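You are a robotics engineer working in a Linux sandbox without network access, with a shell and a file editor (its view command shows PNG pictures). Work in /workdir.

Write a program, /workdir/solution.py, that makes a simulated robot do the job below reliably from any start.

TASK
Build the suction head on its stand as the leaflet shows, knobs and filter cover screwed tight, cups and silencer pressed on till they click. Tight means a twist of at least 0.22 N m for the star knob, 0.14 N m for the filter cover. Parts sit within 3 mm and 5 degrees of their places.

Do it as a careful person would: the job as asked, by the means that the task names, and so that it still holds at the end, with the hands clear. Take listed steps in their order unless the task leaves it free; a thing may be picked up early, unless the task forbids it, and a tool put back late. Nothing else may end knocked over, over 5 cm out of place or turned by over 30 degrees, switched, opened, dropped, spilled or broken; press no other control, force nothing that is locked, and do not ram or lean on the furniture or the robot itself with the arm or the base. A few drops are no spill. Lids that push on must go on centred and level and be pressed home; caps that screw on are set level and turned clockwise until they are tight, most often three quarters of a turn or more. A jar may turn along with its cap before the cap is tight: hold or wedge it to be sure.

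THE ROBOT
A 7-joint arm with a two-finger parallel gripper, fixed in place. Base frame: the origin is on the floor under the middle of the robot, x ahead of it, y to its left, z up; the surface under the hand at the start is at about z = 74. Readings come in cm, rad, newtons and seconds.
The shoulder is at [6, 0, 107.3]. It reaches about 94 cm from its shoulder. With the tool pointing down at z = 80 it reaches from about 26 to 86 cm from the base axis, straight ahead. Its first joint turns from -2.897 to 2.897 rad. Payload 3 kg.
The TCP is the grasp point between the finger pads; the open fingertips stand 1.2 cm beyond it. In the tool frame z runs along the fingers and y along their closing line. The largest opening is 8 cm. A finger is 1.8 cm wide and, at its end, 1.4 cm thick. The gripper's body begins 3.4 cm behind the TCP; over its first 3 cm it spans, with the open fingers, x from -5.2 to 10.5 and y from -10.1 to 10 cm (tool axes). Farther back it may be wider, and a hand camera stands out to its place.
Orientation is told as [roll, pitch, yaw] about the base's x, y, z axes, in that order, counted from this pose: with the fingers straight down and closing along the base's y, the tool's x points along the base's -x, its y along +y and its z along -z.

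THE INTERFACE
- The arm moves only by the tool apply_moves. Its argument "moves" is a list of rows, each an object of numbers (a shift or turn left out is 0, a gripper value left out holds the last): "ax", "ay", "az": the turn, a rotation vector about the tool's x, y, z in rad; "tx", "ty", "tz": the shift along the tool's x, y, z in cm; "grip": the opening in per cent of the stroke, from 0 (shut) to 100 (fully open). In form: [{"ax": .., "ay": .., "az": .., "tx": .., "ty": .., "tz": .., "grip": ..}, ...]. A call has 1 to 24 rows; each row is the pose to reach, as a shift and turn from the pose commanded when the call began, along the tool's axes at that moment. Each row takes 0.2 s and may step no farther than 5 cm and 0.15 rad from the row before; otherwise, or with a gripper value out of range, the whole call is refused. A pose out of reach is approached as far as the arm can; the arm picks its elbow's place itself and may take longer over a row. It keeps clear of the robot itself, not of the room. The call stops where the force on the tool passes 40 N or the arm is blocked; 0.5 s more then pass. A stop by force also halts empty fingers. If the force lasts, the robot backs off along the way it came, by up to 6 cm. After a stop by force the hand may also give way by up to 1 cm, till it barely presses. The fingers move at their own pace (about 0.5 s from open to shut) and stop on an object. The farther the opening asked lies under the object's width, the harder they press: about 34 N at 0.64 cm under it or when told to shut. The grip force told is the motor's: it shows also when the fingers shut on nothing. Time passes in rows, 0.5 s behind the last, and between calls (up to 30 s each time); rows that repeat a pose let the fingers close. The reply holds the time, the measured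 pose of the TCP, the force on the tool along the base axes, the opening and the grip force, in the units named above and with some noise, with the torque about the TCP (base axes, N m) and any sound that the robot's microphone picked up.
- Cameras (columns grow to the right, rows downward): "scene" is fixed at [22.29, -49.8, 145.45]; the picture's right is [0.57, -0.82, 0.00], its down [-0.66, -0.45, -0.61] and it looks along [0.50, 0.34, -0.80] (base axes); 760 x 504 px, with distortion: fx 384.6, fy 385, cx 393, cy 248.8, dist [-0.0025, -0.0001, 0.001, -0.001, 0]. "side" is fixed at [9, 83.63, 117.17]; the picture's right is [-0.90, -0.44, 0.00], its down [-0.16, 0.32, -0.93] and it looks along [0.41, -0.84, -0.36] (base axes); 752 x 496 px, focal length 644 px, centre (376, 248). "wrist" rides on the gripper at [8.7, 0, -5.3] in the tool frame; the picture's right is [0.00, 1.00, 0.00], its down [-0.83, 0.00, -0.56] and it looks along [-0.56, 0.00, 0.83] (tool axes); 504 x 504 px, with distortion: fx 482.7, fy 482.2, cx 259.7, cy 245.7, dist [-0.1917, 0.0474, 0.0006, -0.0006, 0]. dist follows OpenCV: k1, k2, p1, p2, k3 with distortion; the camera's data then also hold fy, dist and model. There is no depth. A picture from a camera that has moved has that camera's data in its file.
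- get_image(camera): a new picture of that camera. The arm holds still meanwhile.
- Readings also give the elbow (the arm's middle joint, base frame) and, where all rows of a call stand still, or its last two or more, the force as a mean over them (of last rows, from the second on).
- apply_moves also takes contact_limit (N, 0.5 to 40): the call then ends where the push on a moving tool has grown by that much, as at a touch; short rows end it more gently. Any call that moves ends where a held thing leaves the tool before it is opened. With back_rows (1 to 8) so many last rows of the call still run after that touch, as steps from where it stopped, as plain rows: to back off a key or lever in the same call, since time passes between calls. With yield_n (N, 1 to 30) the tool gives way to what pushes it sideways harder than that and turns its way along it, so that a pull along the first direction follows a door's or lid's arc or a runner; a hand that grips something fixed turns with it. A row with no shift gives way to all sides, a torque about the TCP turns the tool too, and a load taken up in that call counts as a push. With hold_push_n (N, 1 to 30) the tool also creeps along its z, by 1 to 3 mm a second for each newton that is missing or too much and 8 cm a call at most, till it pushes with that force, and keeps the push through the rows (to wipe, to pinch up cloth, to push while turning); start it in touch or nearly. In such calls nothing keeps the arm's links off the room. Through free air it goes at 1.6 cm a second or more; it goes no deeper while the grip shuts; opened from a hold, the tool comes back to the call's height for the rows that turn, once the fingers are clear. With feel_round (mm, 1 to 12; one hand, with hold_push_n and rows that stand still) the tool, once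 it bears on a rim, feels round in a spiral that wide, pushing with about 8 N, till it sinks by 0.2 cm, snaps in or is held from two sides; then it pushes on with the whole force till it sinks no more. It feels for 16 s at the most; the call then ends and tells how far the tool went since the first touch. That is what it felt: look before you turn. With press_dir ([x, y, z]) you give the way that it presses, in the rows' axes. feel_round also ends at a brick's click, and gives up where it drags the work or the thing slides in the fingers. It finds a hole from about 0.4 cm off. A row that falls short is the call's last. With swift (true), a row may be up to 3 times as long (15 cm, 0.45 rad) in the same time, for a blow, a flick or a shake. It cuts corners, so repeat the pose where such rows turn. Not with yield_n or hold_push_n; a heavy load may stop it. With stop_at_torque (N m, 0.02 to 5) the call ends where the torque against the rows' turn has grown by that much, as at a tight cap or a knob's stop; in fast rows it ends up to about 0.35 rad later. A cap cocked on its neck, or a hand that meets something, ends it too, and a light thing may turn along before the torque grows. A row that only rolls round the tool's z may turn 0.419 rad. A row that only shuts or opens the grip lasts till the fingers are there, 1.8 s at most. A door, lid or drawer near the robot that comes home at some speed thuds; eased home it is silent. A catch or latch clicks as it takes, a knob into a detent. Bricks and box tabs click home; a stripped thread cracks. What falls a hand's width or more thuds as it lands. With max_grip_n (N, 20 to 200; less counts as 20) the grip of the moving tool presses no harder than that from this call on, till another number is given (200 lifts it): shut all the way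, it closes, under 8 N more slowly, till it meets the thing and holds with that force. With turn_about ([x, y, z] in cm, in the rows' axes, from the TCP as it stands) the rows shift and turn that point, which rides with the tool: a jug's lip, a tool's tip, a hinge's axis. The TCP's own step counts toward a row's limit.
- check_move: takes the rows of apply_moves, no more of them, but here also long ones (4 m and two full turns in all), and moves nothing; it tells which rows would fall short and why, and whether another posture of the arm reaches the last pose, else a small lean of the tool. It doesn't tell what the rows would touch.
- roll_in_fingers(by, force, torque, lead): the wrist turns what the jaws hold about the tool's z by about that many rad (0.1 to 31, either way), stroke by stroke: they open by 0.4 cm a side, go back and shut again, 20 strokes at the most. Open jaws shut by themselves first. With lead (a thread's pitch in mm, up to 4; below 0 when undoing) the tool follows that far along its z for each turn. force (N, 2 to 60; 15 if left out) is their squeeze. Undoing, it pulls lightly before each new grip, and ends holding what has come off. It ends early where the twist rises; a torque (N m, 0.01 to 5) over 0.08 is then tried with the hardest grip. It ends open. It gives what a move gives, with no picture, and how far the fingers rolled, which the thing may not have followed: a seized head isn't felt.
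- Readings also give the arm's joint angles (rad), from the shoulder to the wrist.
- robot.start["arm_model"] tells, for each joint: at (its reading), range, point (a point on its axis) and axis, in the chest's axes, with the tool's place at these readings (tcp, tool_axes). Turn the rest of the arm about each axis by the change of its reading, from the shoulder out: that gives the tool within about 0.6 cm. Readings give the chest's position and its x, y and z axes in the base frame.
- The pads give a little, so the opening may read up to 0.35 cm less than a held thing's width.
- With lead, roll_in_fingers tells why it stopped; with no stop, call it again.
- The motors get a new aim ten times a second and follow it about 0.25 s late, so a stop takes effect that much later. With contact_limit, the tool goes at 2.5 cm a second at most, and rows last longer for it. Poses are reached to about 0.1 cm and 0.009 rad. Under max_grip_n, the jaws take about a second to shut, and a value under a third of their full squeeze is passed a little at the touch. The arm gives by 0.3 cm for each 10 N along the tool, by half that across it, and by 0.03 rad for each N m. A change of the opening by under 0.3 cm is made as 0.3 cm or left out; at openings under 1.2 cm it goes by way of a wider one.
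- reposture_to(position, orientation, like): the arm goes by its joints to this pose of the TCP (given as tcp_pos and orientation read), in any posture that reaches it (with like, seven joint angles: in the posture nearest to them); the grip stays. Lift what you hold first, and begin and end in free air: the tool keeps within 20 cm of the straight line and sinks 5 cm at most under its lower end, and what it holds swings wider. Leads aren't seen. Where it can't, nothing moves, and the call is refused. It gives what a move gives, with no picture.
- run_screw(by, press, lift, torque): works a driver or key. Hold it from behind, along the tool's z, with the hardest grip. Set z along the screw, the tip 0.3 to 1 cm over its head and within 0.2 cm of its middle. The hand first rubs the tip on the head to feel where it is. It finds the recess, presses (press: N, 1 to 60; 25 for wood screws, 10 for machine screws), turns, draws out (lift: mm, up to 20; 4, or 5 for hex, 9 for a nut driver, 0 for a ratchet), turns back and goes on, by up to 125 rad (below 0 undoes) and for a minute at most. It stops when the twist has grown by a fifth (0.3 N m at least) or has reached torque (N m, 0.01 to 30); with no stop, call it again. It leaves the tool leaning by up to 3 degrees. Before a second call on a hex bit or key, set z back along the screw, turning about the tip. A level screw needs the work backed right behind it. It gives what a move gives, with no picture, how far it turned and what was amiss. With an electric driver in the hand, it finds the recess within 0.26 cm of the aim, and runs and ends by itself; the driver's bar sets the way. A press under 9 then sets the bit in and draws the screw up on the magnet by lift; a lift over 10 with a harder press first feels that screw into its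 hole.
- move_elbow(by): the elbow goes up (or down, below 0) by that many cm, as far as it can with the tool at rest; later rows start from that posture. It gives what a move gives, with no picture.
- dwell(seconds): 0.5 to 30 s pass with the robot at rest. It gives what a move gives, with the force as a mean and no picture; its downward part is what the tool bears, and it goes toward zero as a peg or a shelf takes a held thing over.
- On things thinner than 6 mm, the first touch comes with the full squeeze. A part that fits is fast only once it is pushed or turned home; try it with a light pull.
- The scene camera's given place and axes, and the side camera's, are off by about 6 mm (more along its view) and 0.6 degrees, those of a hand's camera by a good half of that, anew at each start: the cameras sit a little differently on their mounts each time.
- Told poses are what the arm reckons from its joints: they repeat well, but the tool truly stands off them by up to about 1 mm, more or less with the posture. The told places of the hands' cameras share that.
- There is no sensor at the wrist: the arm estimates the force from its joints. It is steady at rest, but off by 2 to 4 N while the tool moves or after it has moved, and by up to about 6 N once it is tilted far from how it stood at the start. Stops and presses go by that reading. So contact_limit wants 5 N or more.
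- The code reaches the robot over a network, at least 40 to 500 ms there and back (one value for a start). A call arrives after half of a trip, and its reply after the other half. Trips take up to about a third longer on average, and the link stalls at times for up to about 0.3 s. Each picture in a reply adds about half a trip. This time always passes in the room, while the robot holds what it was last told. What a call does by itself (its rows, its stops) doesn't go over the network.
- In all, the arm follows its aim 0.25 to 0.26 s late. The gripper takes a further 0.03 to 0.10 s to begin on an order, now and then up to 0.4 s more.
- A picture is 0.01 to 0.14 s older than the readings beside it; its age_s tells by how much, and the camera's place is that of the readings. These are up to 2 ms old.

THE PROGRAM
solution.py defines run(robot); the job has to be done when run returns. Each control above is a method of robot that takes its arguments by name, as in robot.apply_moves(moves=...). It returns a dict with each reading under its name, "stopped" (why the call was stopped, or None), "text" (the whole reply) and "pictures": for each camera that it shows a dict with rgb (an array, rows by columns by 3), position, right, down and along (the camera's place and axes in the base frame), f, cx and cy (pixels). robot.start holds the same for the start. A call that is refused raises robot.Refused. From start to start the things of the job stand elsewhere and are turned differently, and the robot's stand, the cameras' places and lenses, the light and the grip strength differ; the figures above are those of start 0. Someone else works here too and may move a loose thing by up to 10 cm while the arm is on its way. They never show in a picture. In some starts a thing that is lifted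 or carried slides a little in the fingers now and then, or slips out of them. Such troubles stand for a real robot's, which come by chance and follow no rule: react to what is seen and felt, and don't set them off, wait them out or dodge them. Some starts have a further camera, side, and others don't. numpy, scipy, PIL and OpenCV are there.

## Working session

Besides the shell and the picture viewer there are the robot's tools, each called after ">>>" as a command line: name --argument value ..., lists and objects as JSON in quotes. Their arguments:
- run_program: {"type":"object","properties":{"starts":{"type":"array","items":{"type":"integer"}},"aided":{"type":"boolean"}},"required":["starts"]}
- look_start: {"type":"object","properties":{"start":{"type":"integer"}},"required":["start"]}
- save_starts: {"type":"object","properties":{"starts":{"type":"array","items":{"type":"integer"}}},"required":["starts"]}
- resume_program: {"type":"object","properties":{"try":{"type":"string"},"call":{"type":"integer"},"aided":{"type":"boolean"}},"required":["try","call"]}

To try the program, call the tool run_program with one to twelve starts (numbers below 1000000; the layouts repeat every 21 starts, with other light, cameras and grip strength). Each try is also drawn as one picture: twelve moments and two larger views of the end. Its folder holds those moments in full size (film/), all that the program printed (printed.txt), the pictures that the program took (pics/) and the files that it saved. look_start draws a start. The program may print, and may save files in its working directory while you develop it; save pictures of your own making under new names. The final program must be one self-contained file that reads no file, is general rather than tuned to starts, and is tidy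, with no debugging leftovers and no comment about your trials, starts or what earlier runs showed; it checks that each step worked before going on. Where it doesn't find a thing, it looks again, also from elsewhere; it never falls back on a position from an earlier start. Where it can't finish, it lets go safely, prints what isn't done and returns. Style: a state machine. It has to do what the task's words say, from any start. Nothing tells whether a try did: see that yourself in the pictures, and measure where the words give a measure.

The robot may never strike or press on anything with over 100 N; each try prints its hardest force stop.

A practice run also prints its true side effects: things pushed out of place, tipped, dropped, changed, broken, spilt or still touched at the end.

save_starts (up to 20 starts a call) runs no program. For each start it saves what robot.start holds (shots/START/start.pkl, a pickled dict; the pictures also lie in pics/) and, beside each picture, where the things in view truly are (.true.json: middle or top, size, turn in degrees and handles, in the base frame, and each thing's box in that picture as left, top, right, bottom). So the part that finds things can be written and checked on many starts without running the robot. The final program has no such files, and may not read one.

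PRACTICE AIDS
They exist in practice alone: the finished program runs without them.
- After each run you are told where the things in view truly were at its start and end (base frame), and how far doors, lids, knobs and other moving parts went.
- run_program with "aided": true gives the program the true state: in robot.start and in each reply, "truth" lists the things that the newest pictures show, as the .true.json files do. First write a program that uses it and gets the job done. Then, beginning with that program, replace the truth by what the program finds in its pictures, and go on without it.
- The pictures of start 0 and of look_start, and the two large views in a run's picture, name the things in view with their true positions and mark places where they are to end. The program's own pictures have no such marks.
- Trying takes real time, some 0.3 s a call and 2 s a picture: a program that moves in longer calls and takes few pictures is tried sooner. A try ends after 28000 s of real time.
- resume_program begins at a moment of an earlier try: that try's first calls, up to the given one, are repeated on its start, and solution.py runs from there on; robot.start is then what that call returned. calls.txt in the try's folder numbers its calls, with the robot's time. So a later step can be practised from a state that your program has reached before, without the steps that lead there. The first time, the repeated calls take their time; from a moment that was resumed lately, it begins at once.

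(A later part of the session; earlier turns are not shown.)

View /workdir/tmp/a.png

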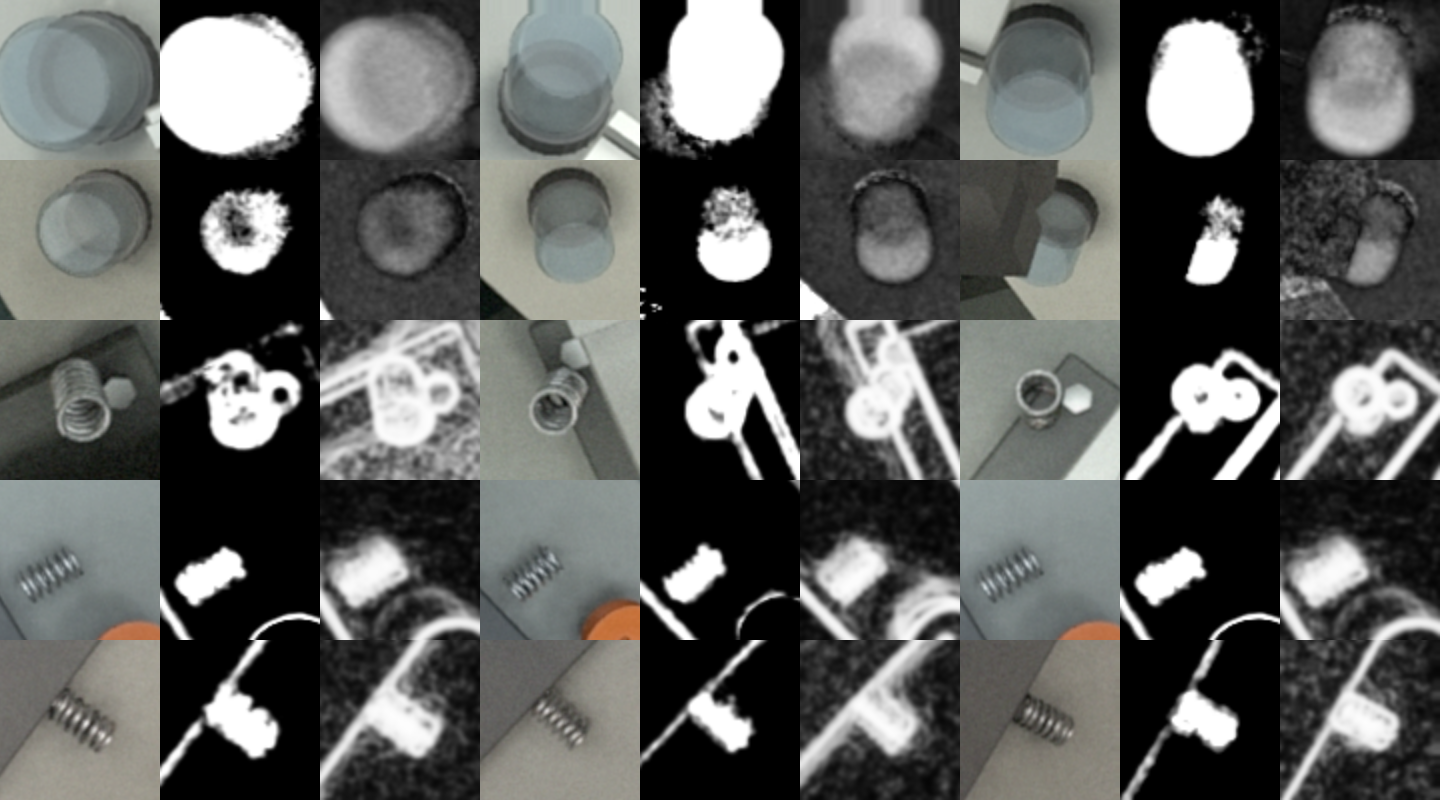

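```bash
cd /workdir; ls; wc -l src/*.py; cat build.py; cat src/a_base.py src/b_kin.py
```

```text
build.py
data
pics
runs
shots
solution.py
src
start0
tmp
  281 src/a_base.py
   64 src/b_kin.py
  186 src/c_models.py
  242 src/d_vision.py
  337 src/d_vision2.py
   63 src/e_arm.py
  235 src/f_plan.py
 1408 total
import glob,sys
out=sys.argv[1] if len(sys.argv)>1 else 'tmp/S.py'
open('/workdir/'+out,'w').write('\n\n'.join(open(f).read().rstrip('\n')+'\n' for f in sorted(glob.glob('/workdir/src/*.py'))))
import copy
import functools
import itertools
from dataclasses import dataclass

import cv2
import numpy as np
from scipy import ndimage
from scipy.spatial.transform import Rotation

UP = np.array([0.0, 0.0, 1.0])
TOOL_DOWN = np.diag([-1.0, 1.0, -1.0])


# ---------------------------------------------------------------- geometry

def first(pair):
    return pair[0]


def unit(v):
    v = np.asarray(v, float)
    return v / (np.linalg.norm(v, axis=-1, keepdims=True) + 1e-12)


def turn(rotvec):
    return cv2.Rodrigues(np.array(rotvec, float))[0]


def turn_z(angle):
    return turn([0.0, 0.0, angle])


def rotvec_of(R):
    return Rotation.from_matrix(R).as_rotvec()


def heading(angle):
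    return np.array([np.cos(angle), np.sin(angle), 0.0])


def bearing(v):
    return np.arctan2(v[1], v[0])


def wrap(angle, period=2 * np.pi):
    return (angle + period / 2) % period - period / 2


def angle_between(a, b):
    return np.arccos(np.clip(unit(a) @ unit(b), -1.0, 1.0))


def turn_onto(a, b):
    """The shortest rotation that takes direction a to direction b."""
    axis = np.cross(a, b)
    if np.linalg.norm(axis) < 1e-6:
        axis = np.cross(a, np.eye(3)[np.argmin(np.abs(a))])
    return turn(unit(axis) * angle_between(a, b))


class Pose:
    """A rigid transform: rotation R and position p."""

    def __init__(self, R=None, p=(0.0, 0.0, 0.0)):
        self.R = np.eye(3) if R is None else np.array(R, float)
        self.p = np.array(p, float)

    def __matmul__(self, other):
        return Pose(self.R @ other.R, self.R @ other.p + self.p)

    def __call__(self, points):
        return np.asarray(points, float) @ self.R.T + self.p

    @property
    def inv(self):
        return Pose(self.R.T, -self.R.T @ self.p)

    @property
    def axis(self):
        return self.R[:, 2]

    def shifted(self, shift):
        return Pose(self.R, self.p + shift)

    def nudged(self, x):
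        """Shifted by x[:3] and turned about its own origin by x[3:], both in the outer frame."""
        return Pose(turn(x[3:6]) @ self.R, self.p + x[:3])

    def back(self, distance):
        return self.shifted(-distance * self.axis)

    def turned_about(self, point, R):
        return Pose(R @ self.R, R @ (self.p - point) + point)


# ---------------------------------------------------------------- solids

class Lathe:
    """A solid of revolution about a vertical line through (x, y); section is its (radius, height) outline."""

    CELL = 0.02
    RIM = 1.0

    def __init__(self, section, x=0.0, y=0.0, outlined=True):
        self.section = np.array(section, float)
        self.centre = np.array([x, y, 0.0])
        self.outlined = outlined
        self.radius = self.section[:, 0].max()
        self.low, self.high = self.section[:, 1].min(), self.section[:, 1].max()
        self.corner = np.array([-self.radius - self.RIM, self.low - self.RIM])
        size = np.array([2 * self.radius, self.high - self.low]) + 2 * self.RIM
        solid = np.zeros((size[::-1] / self.CELL).astype(int) + 1, np.uint8)
        for side in (1, -1):
            outline = (self.section * [side, 1] - self.corner) / self.CELL
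            cv2.fillPoly(solid, [np.round(outline).astype(np.int32)], 1)
        outside = cv2.distanceTransform(1 - solid, cv2.DIST_L2, 5)
        self.field = (outside - cv2.distanceTransform(solid, cv2.DIST_L2, 5)) * self.CELL

    def distance(self, points):
        r = np.hypot(points[..., 0] - self.centre[0], points[..., 1] - self.centre[1])
        h = points[..., 2]
        r_in = np.minimum(r, self.radius + self.RIM - self.CELL)
        h_in = np.clip(h, self.low - self.RIM, self.high + self.RIM - self.CELL)
        column = ((r_in - self.corner[0]) / self.CELL + 0.5).astype(int)
        row = ((h_in - self.corner[1]) / self.CELL + 0.5).astype(int)
        return self.field[row, column] + np.hypot(r - r_in, h - h_in)

    def ring(self, r, h, count):
        a = np.arange(count) * 2 * np.pi / count
        return np.stack([r * np.cos(a), r * np.sin(a), np.full(count, h)], 1) + self.centre

    def edges(self, eye):
        """Points and tangents of the rims and of the flanks as seen from eye."""
        points, tangents = [], []
        eye = eye - self.centre
        for r, h in self.section:
            if r > 0.01:
                ring = self.ring(r, h, 12 + 6 * int(r * 3.1))
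                points.append(ring)
                tangents.append(unit(np.roll(ring, -1, 0) - np.roll(ring, 1, 0)))
        for (r0, h0), (r1, h1) in zip(self.section, self.section[1:]):
            if h1 - h0 > 0.17 and min(r0, r1) > 0.01:
                touch = (r0 + (r1 - r0) / (h1 - h0) * (eye[2] - h0)) / (np.hypot(*eye[:2]) + 1e-9)
                for side in (1, -1):
                    out = heading(bearing(eye) + side * np.arccos(np.clip(touch, -1, 1)))
                    line = segment(self.centre + r0 * out + h0 * UP, self.centre + r1 * out + h1 * UP)
                    points.append(line[0])
                    tangents.append(line[1] * (abs(touch) < 1))
        return np.vstack(points), np.vstack(tangents)

    def hulls(self):
        """Convex pieces whose union is the outer form."""
        return [np.vstack([self.ring(r0, h0, 20), self.ring(r1, h1, 20)])
                for (r0, h0), (r1, h1) in zip(self.section, self.section[1:]) if h1 > h0]

    def skin(self, step):
        rings = []
        for a, b in zip(self.section, self.section[1:]):
            for r, h in np.linspace(a, b, int(np.linalg.norm(b - a) / step) + 1, endpoint=False):
                rings.append(self.ring(r, h, int(2 * np.pi * r / step) + 1))
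        return np.vstack(rings)


class Star(Lathe):
    """A disc with six lobes."""

    def swell(self, points):
        return 1 + 0.085 * np.cos(6 * np.arctan2(points[..., 1:2], points[..., :1])) * np.array([1, 1, 0])

    def distance(self, points):
        return super().distance(points / self.swell(points))

    def ring(self, r, h, count):
        points = super().ring(r, h, count)
        return points * self.swell(points)

    def edges(self, eye):
        rims = [self.ring(self.radius, h, 60) for h in (self.low, self.high)]
        return np.vstack(rims), np.vstack([unit(np.roll(rim, -1, 0) - np.roll(rim, 1, 0)) for rim in rims])


class Box:
    """A box along the axes, from corner low to corner high."""

    def __init__(self, low, high, outlined=True):
        self.centre = (np.array(low, float) + high) / 2
        self.half = np.abs(np.array(high, float) - low) / 2
        self.outlined = outlined
        self.corners = self.centre + self.half * np.array(list(itertools.product((-1, 1), repeat=3)))
        lines = [segment(self.corners[i], self.corners[i | bit], 0.4)
                 for i in range(8) for bit in (1, 2, 4) if not i & bit]
        self.lines = tuple(np.vstack(part) for part in zip(*lines))

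    def distance(self, points):
        over = np.abs(points - self.centre) - self.half
        return np.linalg.norm(np.maximum(over, 0), axis=-1) + np.minimum(over.max(-1), 0)

    def edges(self, eye):
        return self.lines

    def hulls(self):
        return [self.corners]

    def skin(self, step):
        ticks = [np.linspace(-h, h, int(np.ceil(2 * h / step)) + 1) for h in self.half]
        grid = np.stack(np.meshgrid(*ticks, indexing="ij"), -1).reshape(-1, 3)
        return grid[(np.abs(grid) > self.half - 1e-6).any(1)] + self.centre


def segment(a, b, step=0.2):
    """Points along a straight line, and its direction at each."""
    a, b = np.array(a, float), np.array(b, float)
    count = max(int(np.linalg.norm(b - a) / step + 0.37), 1)
    return a + np.outer((np.arange(count) + 0.5) / count, b - a), np.tile(unit(b - a), (count, 1))


def rod(r, low, high, x=0.0, y=0.0, bore=0.0, outlined=True):
    section = [(bore, low), (r, low), (r, high), (bore, high), (bore, low)]
    return Lathe(section, x, y, outlined)


class Shape:
    """A union of solids."""

    SIGHT = np.geomspace(0.06, 14.0, 44)

    def __init__(self, *solids):
        self.solids = solids
        self.round = all(type(solid) is Lathe and not solid.centre.any() for solid in solids)
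        self.corners = np.vstack(self.hulls())
        self.middle = (self.corners.min(0) + self.corners.max(0)) / 2
        self.radius = np.linalg.norm(self.corners - self.middle, axis=1).max()

    def distance(self, points):
        return np.min([solid.distance(points) for solid in self.solids], axis=0)

    def hidden(self, points, eye):
        ways = unit(eye - points)
        passing = np.linalg.norm(np.cross(self.middle - points, ways), axis=1) < self.radius
        if passing.any():
            sight = points[passing, None] + ways[passing, None] * self.SIGHT[:, None]
            passing[passing] = self.distance(sight).min(1) < -0.03
        return passing

    def seen_from(self, eye, method):
        """A method's point sets for an eye that is rounded, so that they can be kept for the next time."""
        R = turn_z(bearing(eye)) if self.round else np.eye(3)
        eye = (eye - self.middle) @ R
        step = 2.0 ** np.floor(np.log2(np.linalg.norm(eye) / 16))
        return [points @ R.T for points in method(*(np.round(eye / step) * step + self.middle))]

    def edges(self, eye):
        """Points and tangents of the edges that can be seen from eye."""
        return self.seen_from(eye, self.find_edges)

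    def probes(self, eye):
        """Points that lie just inside the outline as seen from eye, and points just outside it."""
        return self.seen_from(eye, self.find_probes)

    @functools.lru_cache(8000)
    def find_edges(self, *eye):
        found = [solid.edges(np.array(eye)) for solid in self.solids if solid.outlined]
        points, tangents = (np.vstack(part) for part in zip(*found))
        seen = tangents.any(1) & ~self.hidden(points, np.array(eye))
        return points[seen], tangents[seen]

    @functools.lru_cache(8000)
    def find_probes(self, *eye):
        points, tangents = self.find_edges(*eye)
        aside = 0.25 * unit(np.cross(tangents, eye - points))
        points = np.vstack([points + aside, points - aside])
        least = self.distance(points[:, None] + unit(eye - points)[:, None] * np.linspace(-4, 4, 60)[:, None]).min(1)
        return [chosen[::len(chosen) // 60 + 1] for chosen in (points[least < -0.08], points[least > 0.17])]

    def hulls(self):
        return [hull for solid in self.solids for hull in solid.hulls()]

    def skin(self):
        return np.vstack([solid.skin(max(0.4, self.radius / 30)) for solid in self.solids])
# ---------------------------------------------------------------- arm model

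def tool_axes(yaw, lean=0.0):
    """Tool axes with the camera facing along yaw; a positive lean lifts the camera and tips the fingers toward it."""
    return turn_z(yaw) @ turn([0.0, lean, 0.0]) @ TOOL_DOWN


def yaw_and_lean(R):
    yaw = bearing(np.cross(R[:, 1], UP))
    return yaw, np.arctan2(-R[:, 2] @ heading(yaw), -R[2, 2])


class Kinematics:
    """Forward and inverse kinematics for many poses at once."""

    MARGIN = 0.1

    def __init__(self, start):
        model = start["arm_model"]
        chest = Pose(np.array(start["chest axes"]).T, start["chest position"])
        self.at = np.array(model["at"])
        self.low, self.high = np.array(model["range"]).T
        self.points = chest(model["point"])
        self.axes = unit(np.array(model["axis"]) @ chest.R.T)
        self.tool = chest @ Pose(Rotation.from_matrix(np.array(model["tool_axes"]).T).as_matrix(), model["tcp"])
        self.shoulder = self.points[0]
        self.cross = np.cross(np.eye(3), self.axes[:, None])

    def forward(self, q):
        """Tool axes and position, and each joint's point and axis."""
        R, p = np.tile(np.eye(3), (len(q), 1, 1)), np.zeros((len(q), 3))
        points, axes = [], []
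        for angle, point, axis, K in zip((q - self.at).T, self.points, self.axes, self.cross):
            points.append(R @ point + p)
            axes.append(R @ axis)
            R = R @ (np.eye(3) + np.sin(angle)[:, None, None] * K + (1 - np.cos(angle))[:, None, None] * (K @ K))
            p = points[-1] - R @ point
        return R @ self.tool.R, R @ self.tool.p + p, np.stack(points, 1), np.stack(axes, 1)

    def easy_posture(self, R, p):
        """Elbow up, the arm in one upright plane with the tool."""
        q = np.tile([0.0, 0.3, 0.0, 1.9, 0.0, 0.9, 0.0], (len(p), 1))
        wrist = p - 20.0 * R[:, :, 2] - self.shoulder
        q[:, 0] = np.arctan2(wrist[:, 1], wrist[:, 0])
        yaw = np.arctan2(-R[:, 0, 1], R[:, 1, 1])
        middle = (self.low[6] + self.high[6]) / 2
        q[:, 6] = wrap(q[:, 0] - yaw - middle) + middle
        return q

    def solve(self, R, p, seed=None, steps=40):
        """Joint angles for these tool poses, and which of them are reached."""
        q = self.easy_posture(R, p) if seed is None else np.array(seed, float)
        for _ in range(steps):
            R_now, p_now, points, axes = self.forward(q)
            error = np.hstack([(p - p_now) / 30.0, Rotation.from_matrix(R @ R_now.transpose(0, 2, 1)).as_rotvec()])
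            if np.abs(error).max() < 1e-4:
                break
            J = np.concatenate([np.cross(axes, p_now[:, None] - points) / 30.0, axes], 2)
            room = np.minimum(q - self.low, self.high - q) - self.MARGIN
            free = J * np.clip(room / 0.3, 0.03, 1.0)[:, :, None]
            step = free @ np.linalg.solve(J.transpose(0, 2, 1) @ free + 1e-3 * np.eye(6), error[:, :, None])
            step = step[:, :, 0] / np.maximum(np.abs(step).max(1) / 0.4, 1.0)
            q = np.clip(q + step, self.low + self.MARGIN, self.high - self.MARGIN)
        return q, np.abs(error).max(1) < 2e-3
```

```bash
cd /workdir; cat src/c_models.py
```

```text
# ---------------------------------------------------------------- the things of the job

TABLE_HEIGHT = 74.0
TALLEST = 30.0
STUDS = (-9.5, 9.5)
PLUNGERS = (-6.5, 6.5)
PORT, SPIGOT = -3.5, 2.5
BEAM_TOP = 7.0
BOARD_TOP = 1.0

STAND = Shape(
    Box((-5.5, -7.0, 0.0), (5.5, 7.0, BOARD_TOP)),
    rod(2.6, 0.9, 4.0, outlined=False),
    rod(3.2, 3.7, 4.6, outlined=False),
    *[rod(0.62, 0.9, 1.55, x, y, outlined=False) for x in (-4.2, 4.2) for y in (-5.7, 5.7)],
    Box((-2.4, -12.2, 4.5), (2.4, 12.2, BEAM_TOP)),
    *[Box((-2.4, y + side * 1.72, 6.6), (2.4, y + side * 2.3, 7.67)) for y in STUDS for side in (-1, 1)],
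    *[rod(0.4, 6.6, 9.32, 0.0, y) for y in STUDS],
    rod(1.2, 6.6, 8.67, 0.0, PORT, bore=0.78),
    rod(1.5, 6.6, 7.79, 0.0, SPIGOT),
    rod(0.5, 7.4, 9.1, 0.0, SPIGOT))
TRAYS = (
    Shape(Box((-12.65, -10.0, 0.0), (12.65, 10.0, BOARD_TOP)),
          *[rod(r, 0.9, 1.7, x, y) for x in (-9.5, -3.15, 3.2, 9.55) for y, r in ((6.6, 0.32), (-0.3, 0.47), (-6.7, 0.47))]),
    Shape(Box((-10.65, -6.5, 0.0), (10.65, 6.5, BOARD_TOP)), rod(1.15, 0.9, 2.0, 7.55, 3.35, bore=0.75),
          *[rod(0.4, 0.9, 1.7, x, y) for x, y in ((7.6, -3.5), (0.1, 3.3), (-7.45, 3.3), (-7.45, -3.55))]))
LEAFLET = Shape(Box((0.0, -21.15, 0.0), (0.1, 21.15, 30.9)))
LEAFLET_LEAN = turn([0.0, np.pi / 6, 0.0])


@dataclass(eq=False)
class Kind:
    """A kind of part. Its frame has the origin in the middle of its foot and z up, as it sits in the finished head."""

    name: str
    shape: Shape
    tint: str
    tilts: tuple                # degrees from upright at which it rests on a table
    band: tuple                 # the heights between which the pads may take it
    hold: float                 # the best height for the TCP
    width: float
    give: float = 0.45          # how much narrower it may read in the grip
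    tinted: Shape = None        # the portion that has the tint, if not all of it
    posts: tuple = (0.0,)       # the places along x at which it can be taken
    period: float = 0.0         # the turn after which it looks the same; 0 if it is round
    two_way: bool = False       # either end may point up
    propped: tuple = ()         # tilts at which it can lean on a board's edge


def turned(*section):
    return Shape(Lathe(section))


BAR = Box((-8.2, -1.5, 0.0), (8.2, 1.5, 1.0))
PLUNGER = [(0, 0.9), (0.95, 0.9), (0.95, 1.55), (0.5, 1.55), (0.5, 5.2), (0.38, 5.2), (0.38, 6.15), (0, 6.15)]
EJECTOR = Kind("ejector", turned((0, 0), (0.7, 0), (0.7, 1.55), (1.1, 1.55), (1.1, 3.35), (0.4, 3.35), (0.4, 4.17), (0, 4.17)),
               "golden", (0, 90), (1.55, 3.35), 3.15, 2.2, propped=(70, 110))
FILTER = Kind("filter element", Shape(rod(1.0, 0, 3.0, bore=0.55)), "pale", (0, 90), (0.0, 3.0), 2.2, 2.0, two_way=True, propped=(68,))
SILENCER = Kind("silencer", turned((0.45, 0), (0.86, 0), (0.86, 0.85), (0.9, 0.85), (0.9, 2.35), (0, 2.35), (0, 1.0), (0.45, 1.0), (0.45, 0)),
                "green", (0, 90, 180), (0.0, 2.35), 1.9, 1.8, propped=(62, 118))
COVER = Kind("filter cover", turned((1.55, 0), (2.0, 0), (2.0, 1.15), (1.84, 1.15), (1.84, 4.25), (0, 4.25), (0, 4.0), (1.55, 4.0), (1.55, 0)),
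             "smoky", (0, 93, 180), (1.2, 4.25), 3.4, 3.9, give=0.6, tinted=Shape(rod(1.84, 2.0, 4.25)))
ARM = Kind("cross arm", Shape(BAR, rod(0.5, 1.0, 1.01), *[Lathe(PLUNGER, x) for x in PLUNGERS]),
           "blue", (0, 100), (1.8, 5.2), 4.3, 1.0, tinted=Shape(BAR), posts=PLUNGERS, period=np.pi)
KNOB = Kind("star knob", Shape(rod(0.88, 0, 1.6), Star([(0, 1.6), (1.63, 1.6), (1.63, 2.45), (0, 2.45)])),
            "dark", (0, 65, 180), (1.6, 2.45), 2.6, 3.55, give=0.85, period=np.pi / 3)
SPRING = Kind("spring", turned((0.6, 0), *[(0.73, h) for h in np.linspace(0, 2.6, 17)], (0.6, 2.6), (0.6, 0)),
              "wiry", (0, 90), (0.0, 2.6), 2.1, 1.5, tinted=Shape(rod(0.8, 0, 2.6)), two_way=True, propped=(65,))
COLLAR = Kind("collar", Shape(rod(1.07, 0, 1.0, bore=0.6)), "golden", (0, 90), (0.0, 1.0), 1.35, 2.15, two_way=True, propped=(45,))
CUP = Kind("cup", turned((0, 0), (0.8, 0), (0.8, 1.0), (1.79, 1.5), (1.05, 2.0), (2.0, 2.68), (0.3, 2.68), (0.3, 2.3), (0, 2.3)),
           "orange", (0, 60, 180), (1.3, 2.7), 2.5, 4.0, give=2.0)


class Thing:
    """A shape at a pose."""

    def __init__(self, shape, pose):
        self.shape, self.pose = shape, pose

    @property
    def middle(self):
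        return self.pose(self.shape.middle)

    def at(self, pose):
        moved = copy.copy(self)
        moved.pose = pose
        return moved

    def shifted(self, shift):
        return self.at(self.pose.shifted(shift))

    def placed(self, frame):
        """This thing, given in a frame, in the frame's surroundings."""
        return self.at(frame @ self.pose)

    def distance(self, points):
        return self.shape.distance(self.pose.inv(points))

    def hides(self, points, eye):
        return self.shape.hidden(self.pose.inv(points), self.pose.inv(eye))

    def edges(self, eye):
        points, tangents = self.shape.edges(self.pose.inv(eye))
        return self.pose(points), tangents @ self.pose.R.T

    def skin(self):
        return self.pose(self.shape.skin)

    def off_board(self, points):
        """How far points lie outside the board that this tray or stand has for a foot, as seen from above."""
        return (np.abs(self.pose.inv(points)) - self.shape.solids[0].half)[..., :2].max(-1)


class Part(Thing):
    """One of the parts to be fitted."""

    def __init__(self, kind, pose):
        super().__init__(kind.shape, pose)
        self.kind = kind

    @property
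    def tilt(self):
        tilt = angle_between(self.pose.axis, UP)
        return min(tilt, np.pi - tilt) if self.kind.two_way else tilt

    def flipped(self):
        return self.at(self.pose @ Pose().turned_about(self.shape.middle, turn([np.pi, 0.0, 0.0])))

    def probes(self, eye):
        return [self.pose(points) for points in (self.kind.tinted or self.shape).probes(self.pose.inv(eye))]


@dataclass(eq=False)
class Seat:
    """The place of a part on the stand, or on the part in another seat."""

    kind: Kind
    carrier: object             # the seat of the part that carries it, or None for the stand
    x: float
    y: float
    entry: float                # the height of its foot where it begins to go on,
    rest: float                 # where it rests when let go,
    home: float                 # and where it ends
    twist: float = 0.0          # N m that it has to be screwed to
    clicks: bool = False
    part: Part = None
    done: bool = False


def seats_in_order():
    """The leaflet's steps."""
    ejector = Seat(EJECTOR, None, 0.0, PORT, 8.67, 7.05, 7.05)
    arms = [Seat(ARM, None, 0.0, y, 9.32, BEAM_TOP, BEAM_TOP) for y in STUDS]
    plungers = list(itertools.product(arms, PLUNGERS))
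    return [ejector,
            Seat(FILTER, None, 0.0, SPIGOT, 9.1, 7.8, 7.8),
            Seat(COVER, None, 0.0, SPIGOT, 10.8, 7.43, BEAM_TOP, twist=0.14),
            Seat(SILENCER, ejector, 0.0, 0.0, 4.17, 3.6, 3.35, clicks=True),
            *arms,
            *[Seat(KNOB, None, 0.0, y, 9.32, 8.92, 8.0, twist=0.22) for y in STUDS],
            *[Seat(SPRING, arm, x, 0.0, 6.15, 1.57, 1.57) for arm, x in plungers],
            *[Seat(COLLAR, arm, x, 0.0, 6.15, 4.2, 4.2) for arm, x in plungers],
            *[Seat(CUP, arm, x, 0.0, 6.15, 5.45, 5.2, clicks=True) for arm, x in plungers]]


# ---------------------------------------------------------------- the hand

FULL_OPENING = 8.0
FINGERTIP = 1.2
LENS = np.array([8.7, 0.0, -5.3])
SIGHT_LINE = unit([-0.56, 0.0, 0.83])
HAND_BODY = Shape(
    Box((-2.4, -10.4, -7.0), (2.4, 10.4, -3.1)),
    Box((-3.4, -10.6, -16.0), (3.4, 10.6, -5.5)),
    Box((-4.8, -4.8, -21.0), (4.8, 4.8, -9.8)),
    Box((-5.5, -2.0, -9.0), (0.0, 2.0, -4.2)),
    Box((7.2, -1.9, -8.8), (11.3, 1.9, -4.6)),
    Box((0.0, -1.0, -11.0), (8.0, 1.0, -6.6)))


@functools.lru_cache(200)
def fingers(opening):
    """The two fingers at that opening, in the tool frame."""
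    steps = ((0.9, 1.4, -0.8, FINGERTIP), (1.0, 2.0, -1.9, -0.8), (1.1, 2.7, -3.6, -1.9))
    return Shape(*[Box((-half, side * opening / 2, back), (half, side * (opening / 2 + thick), front))
                   for side in (-1, 1) for half, thick, back, front in steps])
```

```bash
cd /workdir; cat src/d_vision.py
```

```text
# ---------------------------------------------------------------- pictures

LEAST_LIKENESS = 0.4
COLOURS = {  # the range of hue, and that of saturation
    "blue": (205, 232, 0.42, 2.0), "orange": (3, 29, 0.5, 2.0), "golden": (33, 63, 0.24, 2.0),
    "green": (95, 170, 0.27, 2.0), "smoky": (175, 228, 0.075, 0.42)}


def within(x, low, high, soft):
    """1 where x lies between low and high, falling to 0 over soft."""
    return np.clip(np.minimum(x - low, high - x) / soft + 0.5, 0.0, 1.0)


def sample(image, uv, method=cv2.INTER_LINEAR):
    """The image at pixels uv, an array of any shape by 2."""
    flat = uv.reshape(-1, 2).astype(np.float32)
    padded = np.resize(flat, (-(-len(flat) // 256) or 1, 256, 2))
    values = cv2.remap(image, padded, None, method)
    return values.reshape(-1, *image.shape[2:])[:len(flat)].reshape(*uv.shape[:-1], *image.shape[2:])


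def lattice(reach, step):
    """Offsets in a plane within reach of the origin, the nearest first."""
    ticks = np.arange(-int(reach / step), int(reach / step) + 1) * step
    offsets = np.stack(np.meshgrid(ticks, ticks), -1).reshape(-1, 2)
    lengths = np.linalg.norm(offsets, axis=1)
    return offsets[np.argsort(lengths, kind="stable")[:(lengths <= reach).sum()]]


class View:
    """A picture and the camera that took it."""

    def __init__(self, picture, mount=Pose(), white=None, hand=None):
        axes = np.stack([picture["right"], picture["down"], picture["along"]], 1)
        self.told = Pose(Rotation.from_matrix(axes).as_matrix(), picture["position"])
        self.pose = self.told @ mount
        self.focal = np.array([picture["f"], picture.get("fy", picture["f"])])
        self.middle = np.array([picture["cx"], picture["cy"]])
        self.lens = np.array(picture.get("dist", np.zeros(5)), float)
        self.rgb = np.asarray(picture["rgb"], np.float32)
        self.size = np.array(self.rgb.shape[1::-1])
        self.white = np.median(self.rgb, (0, 1)) if white is None else white
        self.tints = {}
        self.open = cv2.erode(1 - self.cover([hand] if hand else []), np.ones((7, 7)), borderValue=0)

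    def cover(self, things):
        """A mask of the pixels that the things take up."""
        mask = np.zeros(self.rgb.shape[:2], np.uint8)
        for thing in things:
            for hull in thing.shape.hulls():
                cv2.fillConvexPoly(mask, cv2.convexHull(self.pixels(thing.pose(hull)).astype(np.int32)), 1)
        return mask

    def without(self, things):
        """The same view, blind to what lies on or behind the things."""
        rest = copy.copy(self)
        rest.open = self.open & cv2.erode(1 - self.cover(things), np.ones((5, 5)))
        return rest

    def hsv(self):
        return cv2.split(cv2.cvtColor(cv2.GaussianBlur(self.rgb, (0, 0), 0.7) / self.white, cv2.COLOR_RGB2HSV))

    def slopes(self):
        tone = np.sqrt(self.rgb / self.white + 0.03) * 256
        return cv2.Scharr(tone, -1, 1, 0) / 32, cv2.Scharr(tone, -1, 0, 1) / 32

    def grain(self):
        """Cosine and sine of twice the edges' direction, scaled from 0 on plain ground to 1 on a clear edge."""
        du, dv = self.slopes
        double = np.dstack([(du * du - dv * dv).mean(2), (2 * du * dv).mean(2)])
        double = cv2.GaussianBlur(double, (0, 0), 0.7)
        return double / (np.linalg.norm(double, axis=2, keepdims=True) + 12.0)

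    def busy(self):
        return cv2.GaussianBlur(np.linalg.norm(self.grain, axis=2), (0, 0), 1.0)

    def bare(self):
        """A mask of the wide stretches of plain grey."""
        plain = cv2.morphologyEx(((self.busy < 0.45) & (self.hsv[1] < 0.13)).astype(np.uint8), cv2.MORPH_OPEN, np.ones((9, 9)))
        _, labels, stats, _ = cv2.connectedComponentsWithStats(plain)
        return plain & (stats[:, 4] > 6000)[labels]

    def traced(self, things):
        """A mask of the pixels on and next to the things' edges."""
        mask = np.zeros_like(self.open)
        for thing in things:
            points, tangents = thing.edges(self.pose.p)
            strokes = self.pixels(np.stack([points - 0.3 * tangents, points + 0.3 * tangents], 1))
            cv2.polylines(mask, np.round(strokes).astype(np.int32), False, 1, 8)
        return mask

    def tint(self, name):
        """How well each pixel suits a kind of surface, from 0 to 1."""
        if name not in self.tints:
            hue, saturation, value = self.hsv
            grey = within(saturation, -1, 0.2, 0.1)
            if name == "dark":
                found = grey * within(value, -1, 0.8, 0.45)
            elif name == "pale":
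                found = grey * (0.15 + 0.85 * within(value / cv2.blur(value, (71, 71)), 1.15, 9, 0.2))
            elif name == "wiry":
                detail = cv2.GaussianBlur(np.abs(value - cv2.GaussianBlur(value, (0, 0), 1.6)), (0, 0), 1.3)
                found = grey * within(detail, 0.028, 9, 0.025)
            else:
                low, high, least, most = COLOURS[name]
                found = within(hue, low, high, 6) * within(saturation, least, most, min(0.6 * least, 0.15))
            self.tints[name] = found.astype(np.float32)
        return self.tints[name]

    def pixels(self, points):
        local = self.pose.inv(points)
        x, y = np.moveaxis(np.clip(local[..., :2] / np.maximum(local[..., 2:], 0.1), -1.5, 1.5), -1, 0)
        k1, k2, p1, p2, k3 = self.lens
        r2 = x * x + y * y
        gain = 1 + r2 * (k1 + r2 * (k2 + r2 * k3))
        bent = [x * gain + 2 * p1 * x * y + p2 * (r2 + 2 * x * x), y * gain + 2 * p2 * x * y + p1 * (r2 + 2 * y * y)]
        return np.stack(bent, -1) * self.focal + self.middle

    def shows(self, points, blockers=()):
        """Which points are in the picture, and behind neither the fingers nor the blockers."""
        seen = sample(self.open, self.pixels(points), cv2.INTER_NEAREST) > 0
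        for blocker in blockers:
            if seen.any():
                seen[seen] = ~blocker.hides(points[seen], self.pose.p)
        return seen

    def point_at(self, uv, height):
        """Where the sight line through a pixel is at that height."""
        flat = cv2.undistortPoints((np.reshape(uv, (1, 1, 2)) - self.middle) / self.focal, np.eye(3), self.lens)
        ray = self.pose.R @ np.append(flat, 1.0)
        return self.pose.p + ray * (height - self.pose.p[2]) / min(ray[2], -0.05)

    def outline(self, points, tangents):
        """The pixels of edge points, and the edges' normals in the picture."""
        uv = self.pixels(points)
        return uv, unit(self.pixels(points + 0.01 * tangents) - uv)[..., ::-1] * [1, -1]

    def agreement(self, uv, normals):
        """How well the picture's edges run along the given ones, from -1 to 1."""
        grain = sample(self.grain, uv)
        nu, nv = normals[..., 0], normals[..., 1]
        return grain[..., 0] * (nu * nu - nv * nv) + grain[..., 1] * 2 * nu * nv

    def best_shift(self, uv, normals, reach):
        """The shift in pixels, within reach, that lays these edges on the picture's."""
        shifts = lattice(reach, 1.5)
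        few = slice(None, None, len(uv) // 200 + 1)
        return shifts[self.agreement(uv[few] + shifts[:, None], normals[few]).sum(1).argmax()]

    def nearest_edges(self, uv, normals, reach):
        """How many pixels along each normal the picture's edge lies, and how clear it is."""
        steps = np.arange(-reach - 0.5, reach + 0.51, 0.5)
        du, dv = (sample(slope, uv[:, None] + normals[:, None] * steps[:, None], cv2.INTER_CUBIC)
                  for slope in self.slopes)
        nu, nv = normals[:, 0, None, None], normals[:, 1, None, None]
        across, along = np.linalg.norm(du * nu + dv * nv, axis=2), np.linalg.norm(du * nv - dv * nu, axis=2)
        middle = across[:, 1:-1]
        peak = (middle >= across[:, :-2]) & (middle > across[:, 2:]) & (middle > np.maximum(2 * along[:, 1:-1], 3))
        merit = peak * np.sqrt(np.minimum(middle, 30)) * np.exp(-(steps[1:-1] / reach) ** 2)
        rows, best = np.arange(len(uv)), merit.argmax(1)
        a, b, c = (across[rows, best + i] for i in range(3))
        found = merit[rows, best] > 0
        return found * (steps[best + 1] + 0.25 * (a - c) / np.minimum(a - 2 * b + c, -1e-6)), found * np.minimum(b / 15, 1)

    def edge_gaps(self, thing, reach, blockers=()):
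        """A thing's edge points; per point the picture's edge in pixels from it, its weight, and pixels per cm moved."""
        points, tangents = thing.edges(self.pose.p)
        seen = self.shows(points, blockers)
        points, (uv, normals) = points[seen], self.outline(points[seen], tangents[seen])
        shift, near = (self.best_shift(uv, normals, reach), 4) if reach > 6 else (np.zeros(2), reach)
        gaps, clear = self.nearest_edges(uv + shift, normals, near)
        weights = clear / (1 + (4 * gaps / near) ** 2)
        rates = ((self.pixels(points[:, None] + 0.01 * np.eye(3)) - uv[:, None]) * normals[:, None]).sum(2) / 0.01
        return points, gaps + normals @ shift, weights / (1 + weights.sum() / 60), rates


def fit(thing, views, spread, reaches, blockers=(), axes=np.eye(3)):
    """The thing moved onto its edges in the views; spread is how far it may be off, in cm and rad along axes."""
    basis = np.kron(np.eye(2), axes)
    stiffness = basis @ np.diag(1 / np.square(spread)) @ basis.T
    middle = thing.pose(thing.shape.middle)
    x, moved = np.zeros(6), thing
    for reach in reaches:
        H, g = stiffness.copy(), -stiffness @ x
        for view in views:
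            points, gaps, weights, rates = view.edge_gaps(moved, reach, blockers)
            J = np.hstack([rates, np.cross(points - middle - x[:3], rates)])
            H += J.T @ (weights[:, None] * J)
            g += J.T @ (weights * gaps)
        x += np.linalg.solve(H, g)
        moved = thing.at(thing.pose.turned_about(middle, turn(x[3:])).shifted(x[:3]))
    return moved


def calibrate(stand, views, height_spread):
    """The stand, and the wrist camera's offset from its told place, that fit the stand's edges in all views."""
    stiffness = np.diag(1 / np.square([2.0, 2.0, height_spread, 1e-4, 1e-4, 0.1] + [0.3, 0.3, 0.6] + [0.007] * 3))
    x, moved = np.zeros(12), stand
    for reach in (40, 24, 16, 10, 8, 4, 3, 3, 2, 2, 1.5):
        H, g = stiffness.copy(), -stiffness @ x
        for view in views:
            points, gaps, weights, rates = view.edge_gaps(moved, reach)
            own = rates @ view.pose.R
            J = np.hstack([rates, np.cross(points - moved.pose.p, rates), -own, -np.cross(view.pose.inv(points), own)])
            H += J.T @ (weights[:, None] * J)
            g += J.T @ (weights * gaps)
        x += np.linalg.solve(H, g)
        moved, mount = stand.at(stand.pose.nudged(x[:6])), Pose().nudged(x[6:])
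        for view in views:
            view.pose = view.told @ mount
    return moved, mount


def blobs(mask, least=4):
    """The middles of the mask's patches, largest first."""
    _, _, stats, middles = cv2.connectedComponentsWithStats(mask.astype(np.uint8))
    return [middles[i] for i in 1 + np.argsort(-stats[1:, 4]) if stats[i, 4] >= least]


def stand_guess(view):
    """The best match for the stand round any brass spot in the picture: (score, pose)."""
    hue, saturation, value = view.hsv
    points, tangents = STAND.edges(np.array([0.0, 0.0, 200.0]))
    top = points[:, 2] > BEAM_TOP - 0.2
    points, tangents = points[top] - [0.0, SPIGOT, 0.0], tangents[top]
    turns = np.array([turn_z(a) for a in np.arange(0, 2 * np.pi, 0.035)]).transpose(0, 2, 1)
    best = (0.0, Pose())
    for spot in blobs((hue > 30) & (hue < 65) & (saturation > 0.3) & (value > 0.4))[:60]:
        foot = view.point_at(spot, TABLE_HEIGHT + 8.0) - 8.0 * UP
        if 25 < np.hypot(*foot[:2]) < 90:
            uv, normals = view.outline(foot + points @ turns, tangents @ turns)
            for shift in itertools.product((-2, 0, 2), repeat=2):
                scores = view.agreement(uv + shift, normals).mean(1)
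                if scores.max() > best[0]:
                    R = turns[scores.argmax()].T
                    best = (scores.max(), Pose(R, view.point_at(spot + shift, TABLE_HEIGHT + 8.0) - R @ [0, SPIGOT, 8.0]))
    return best
```

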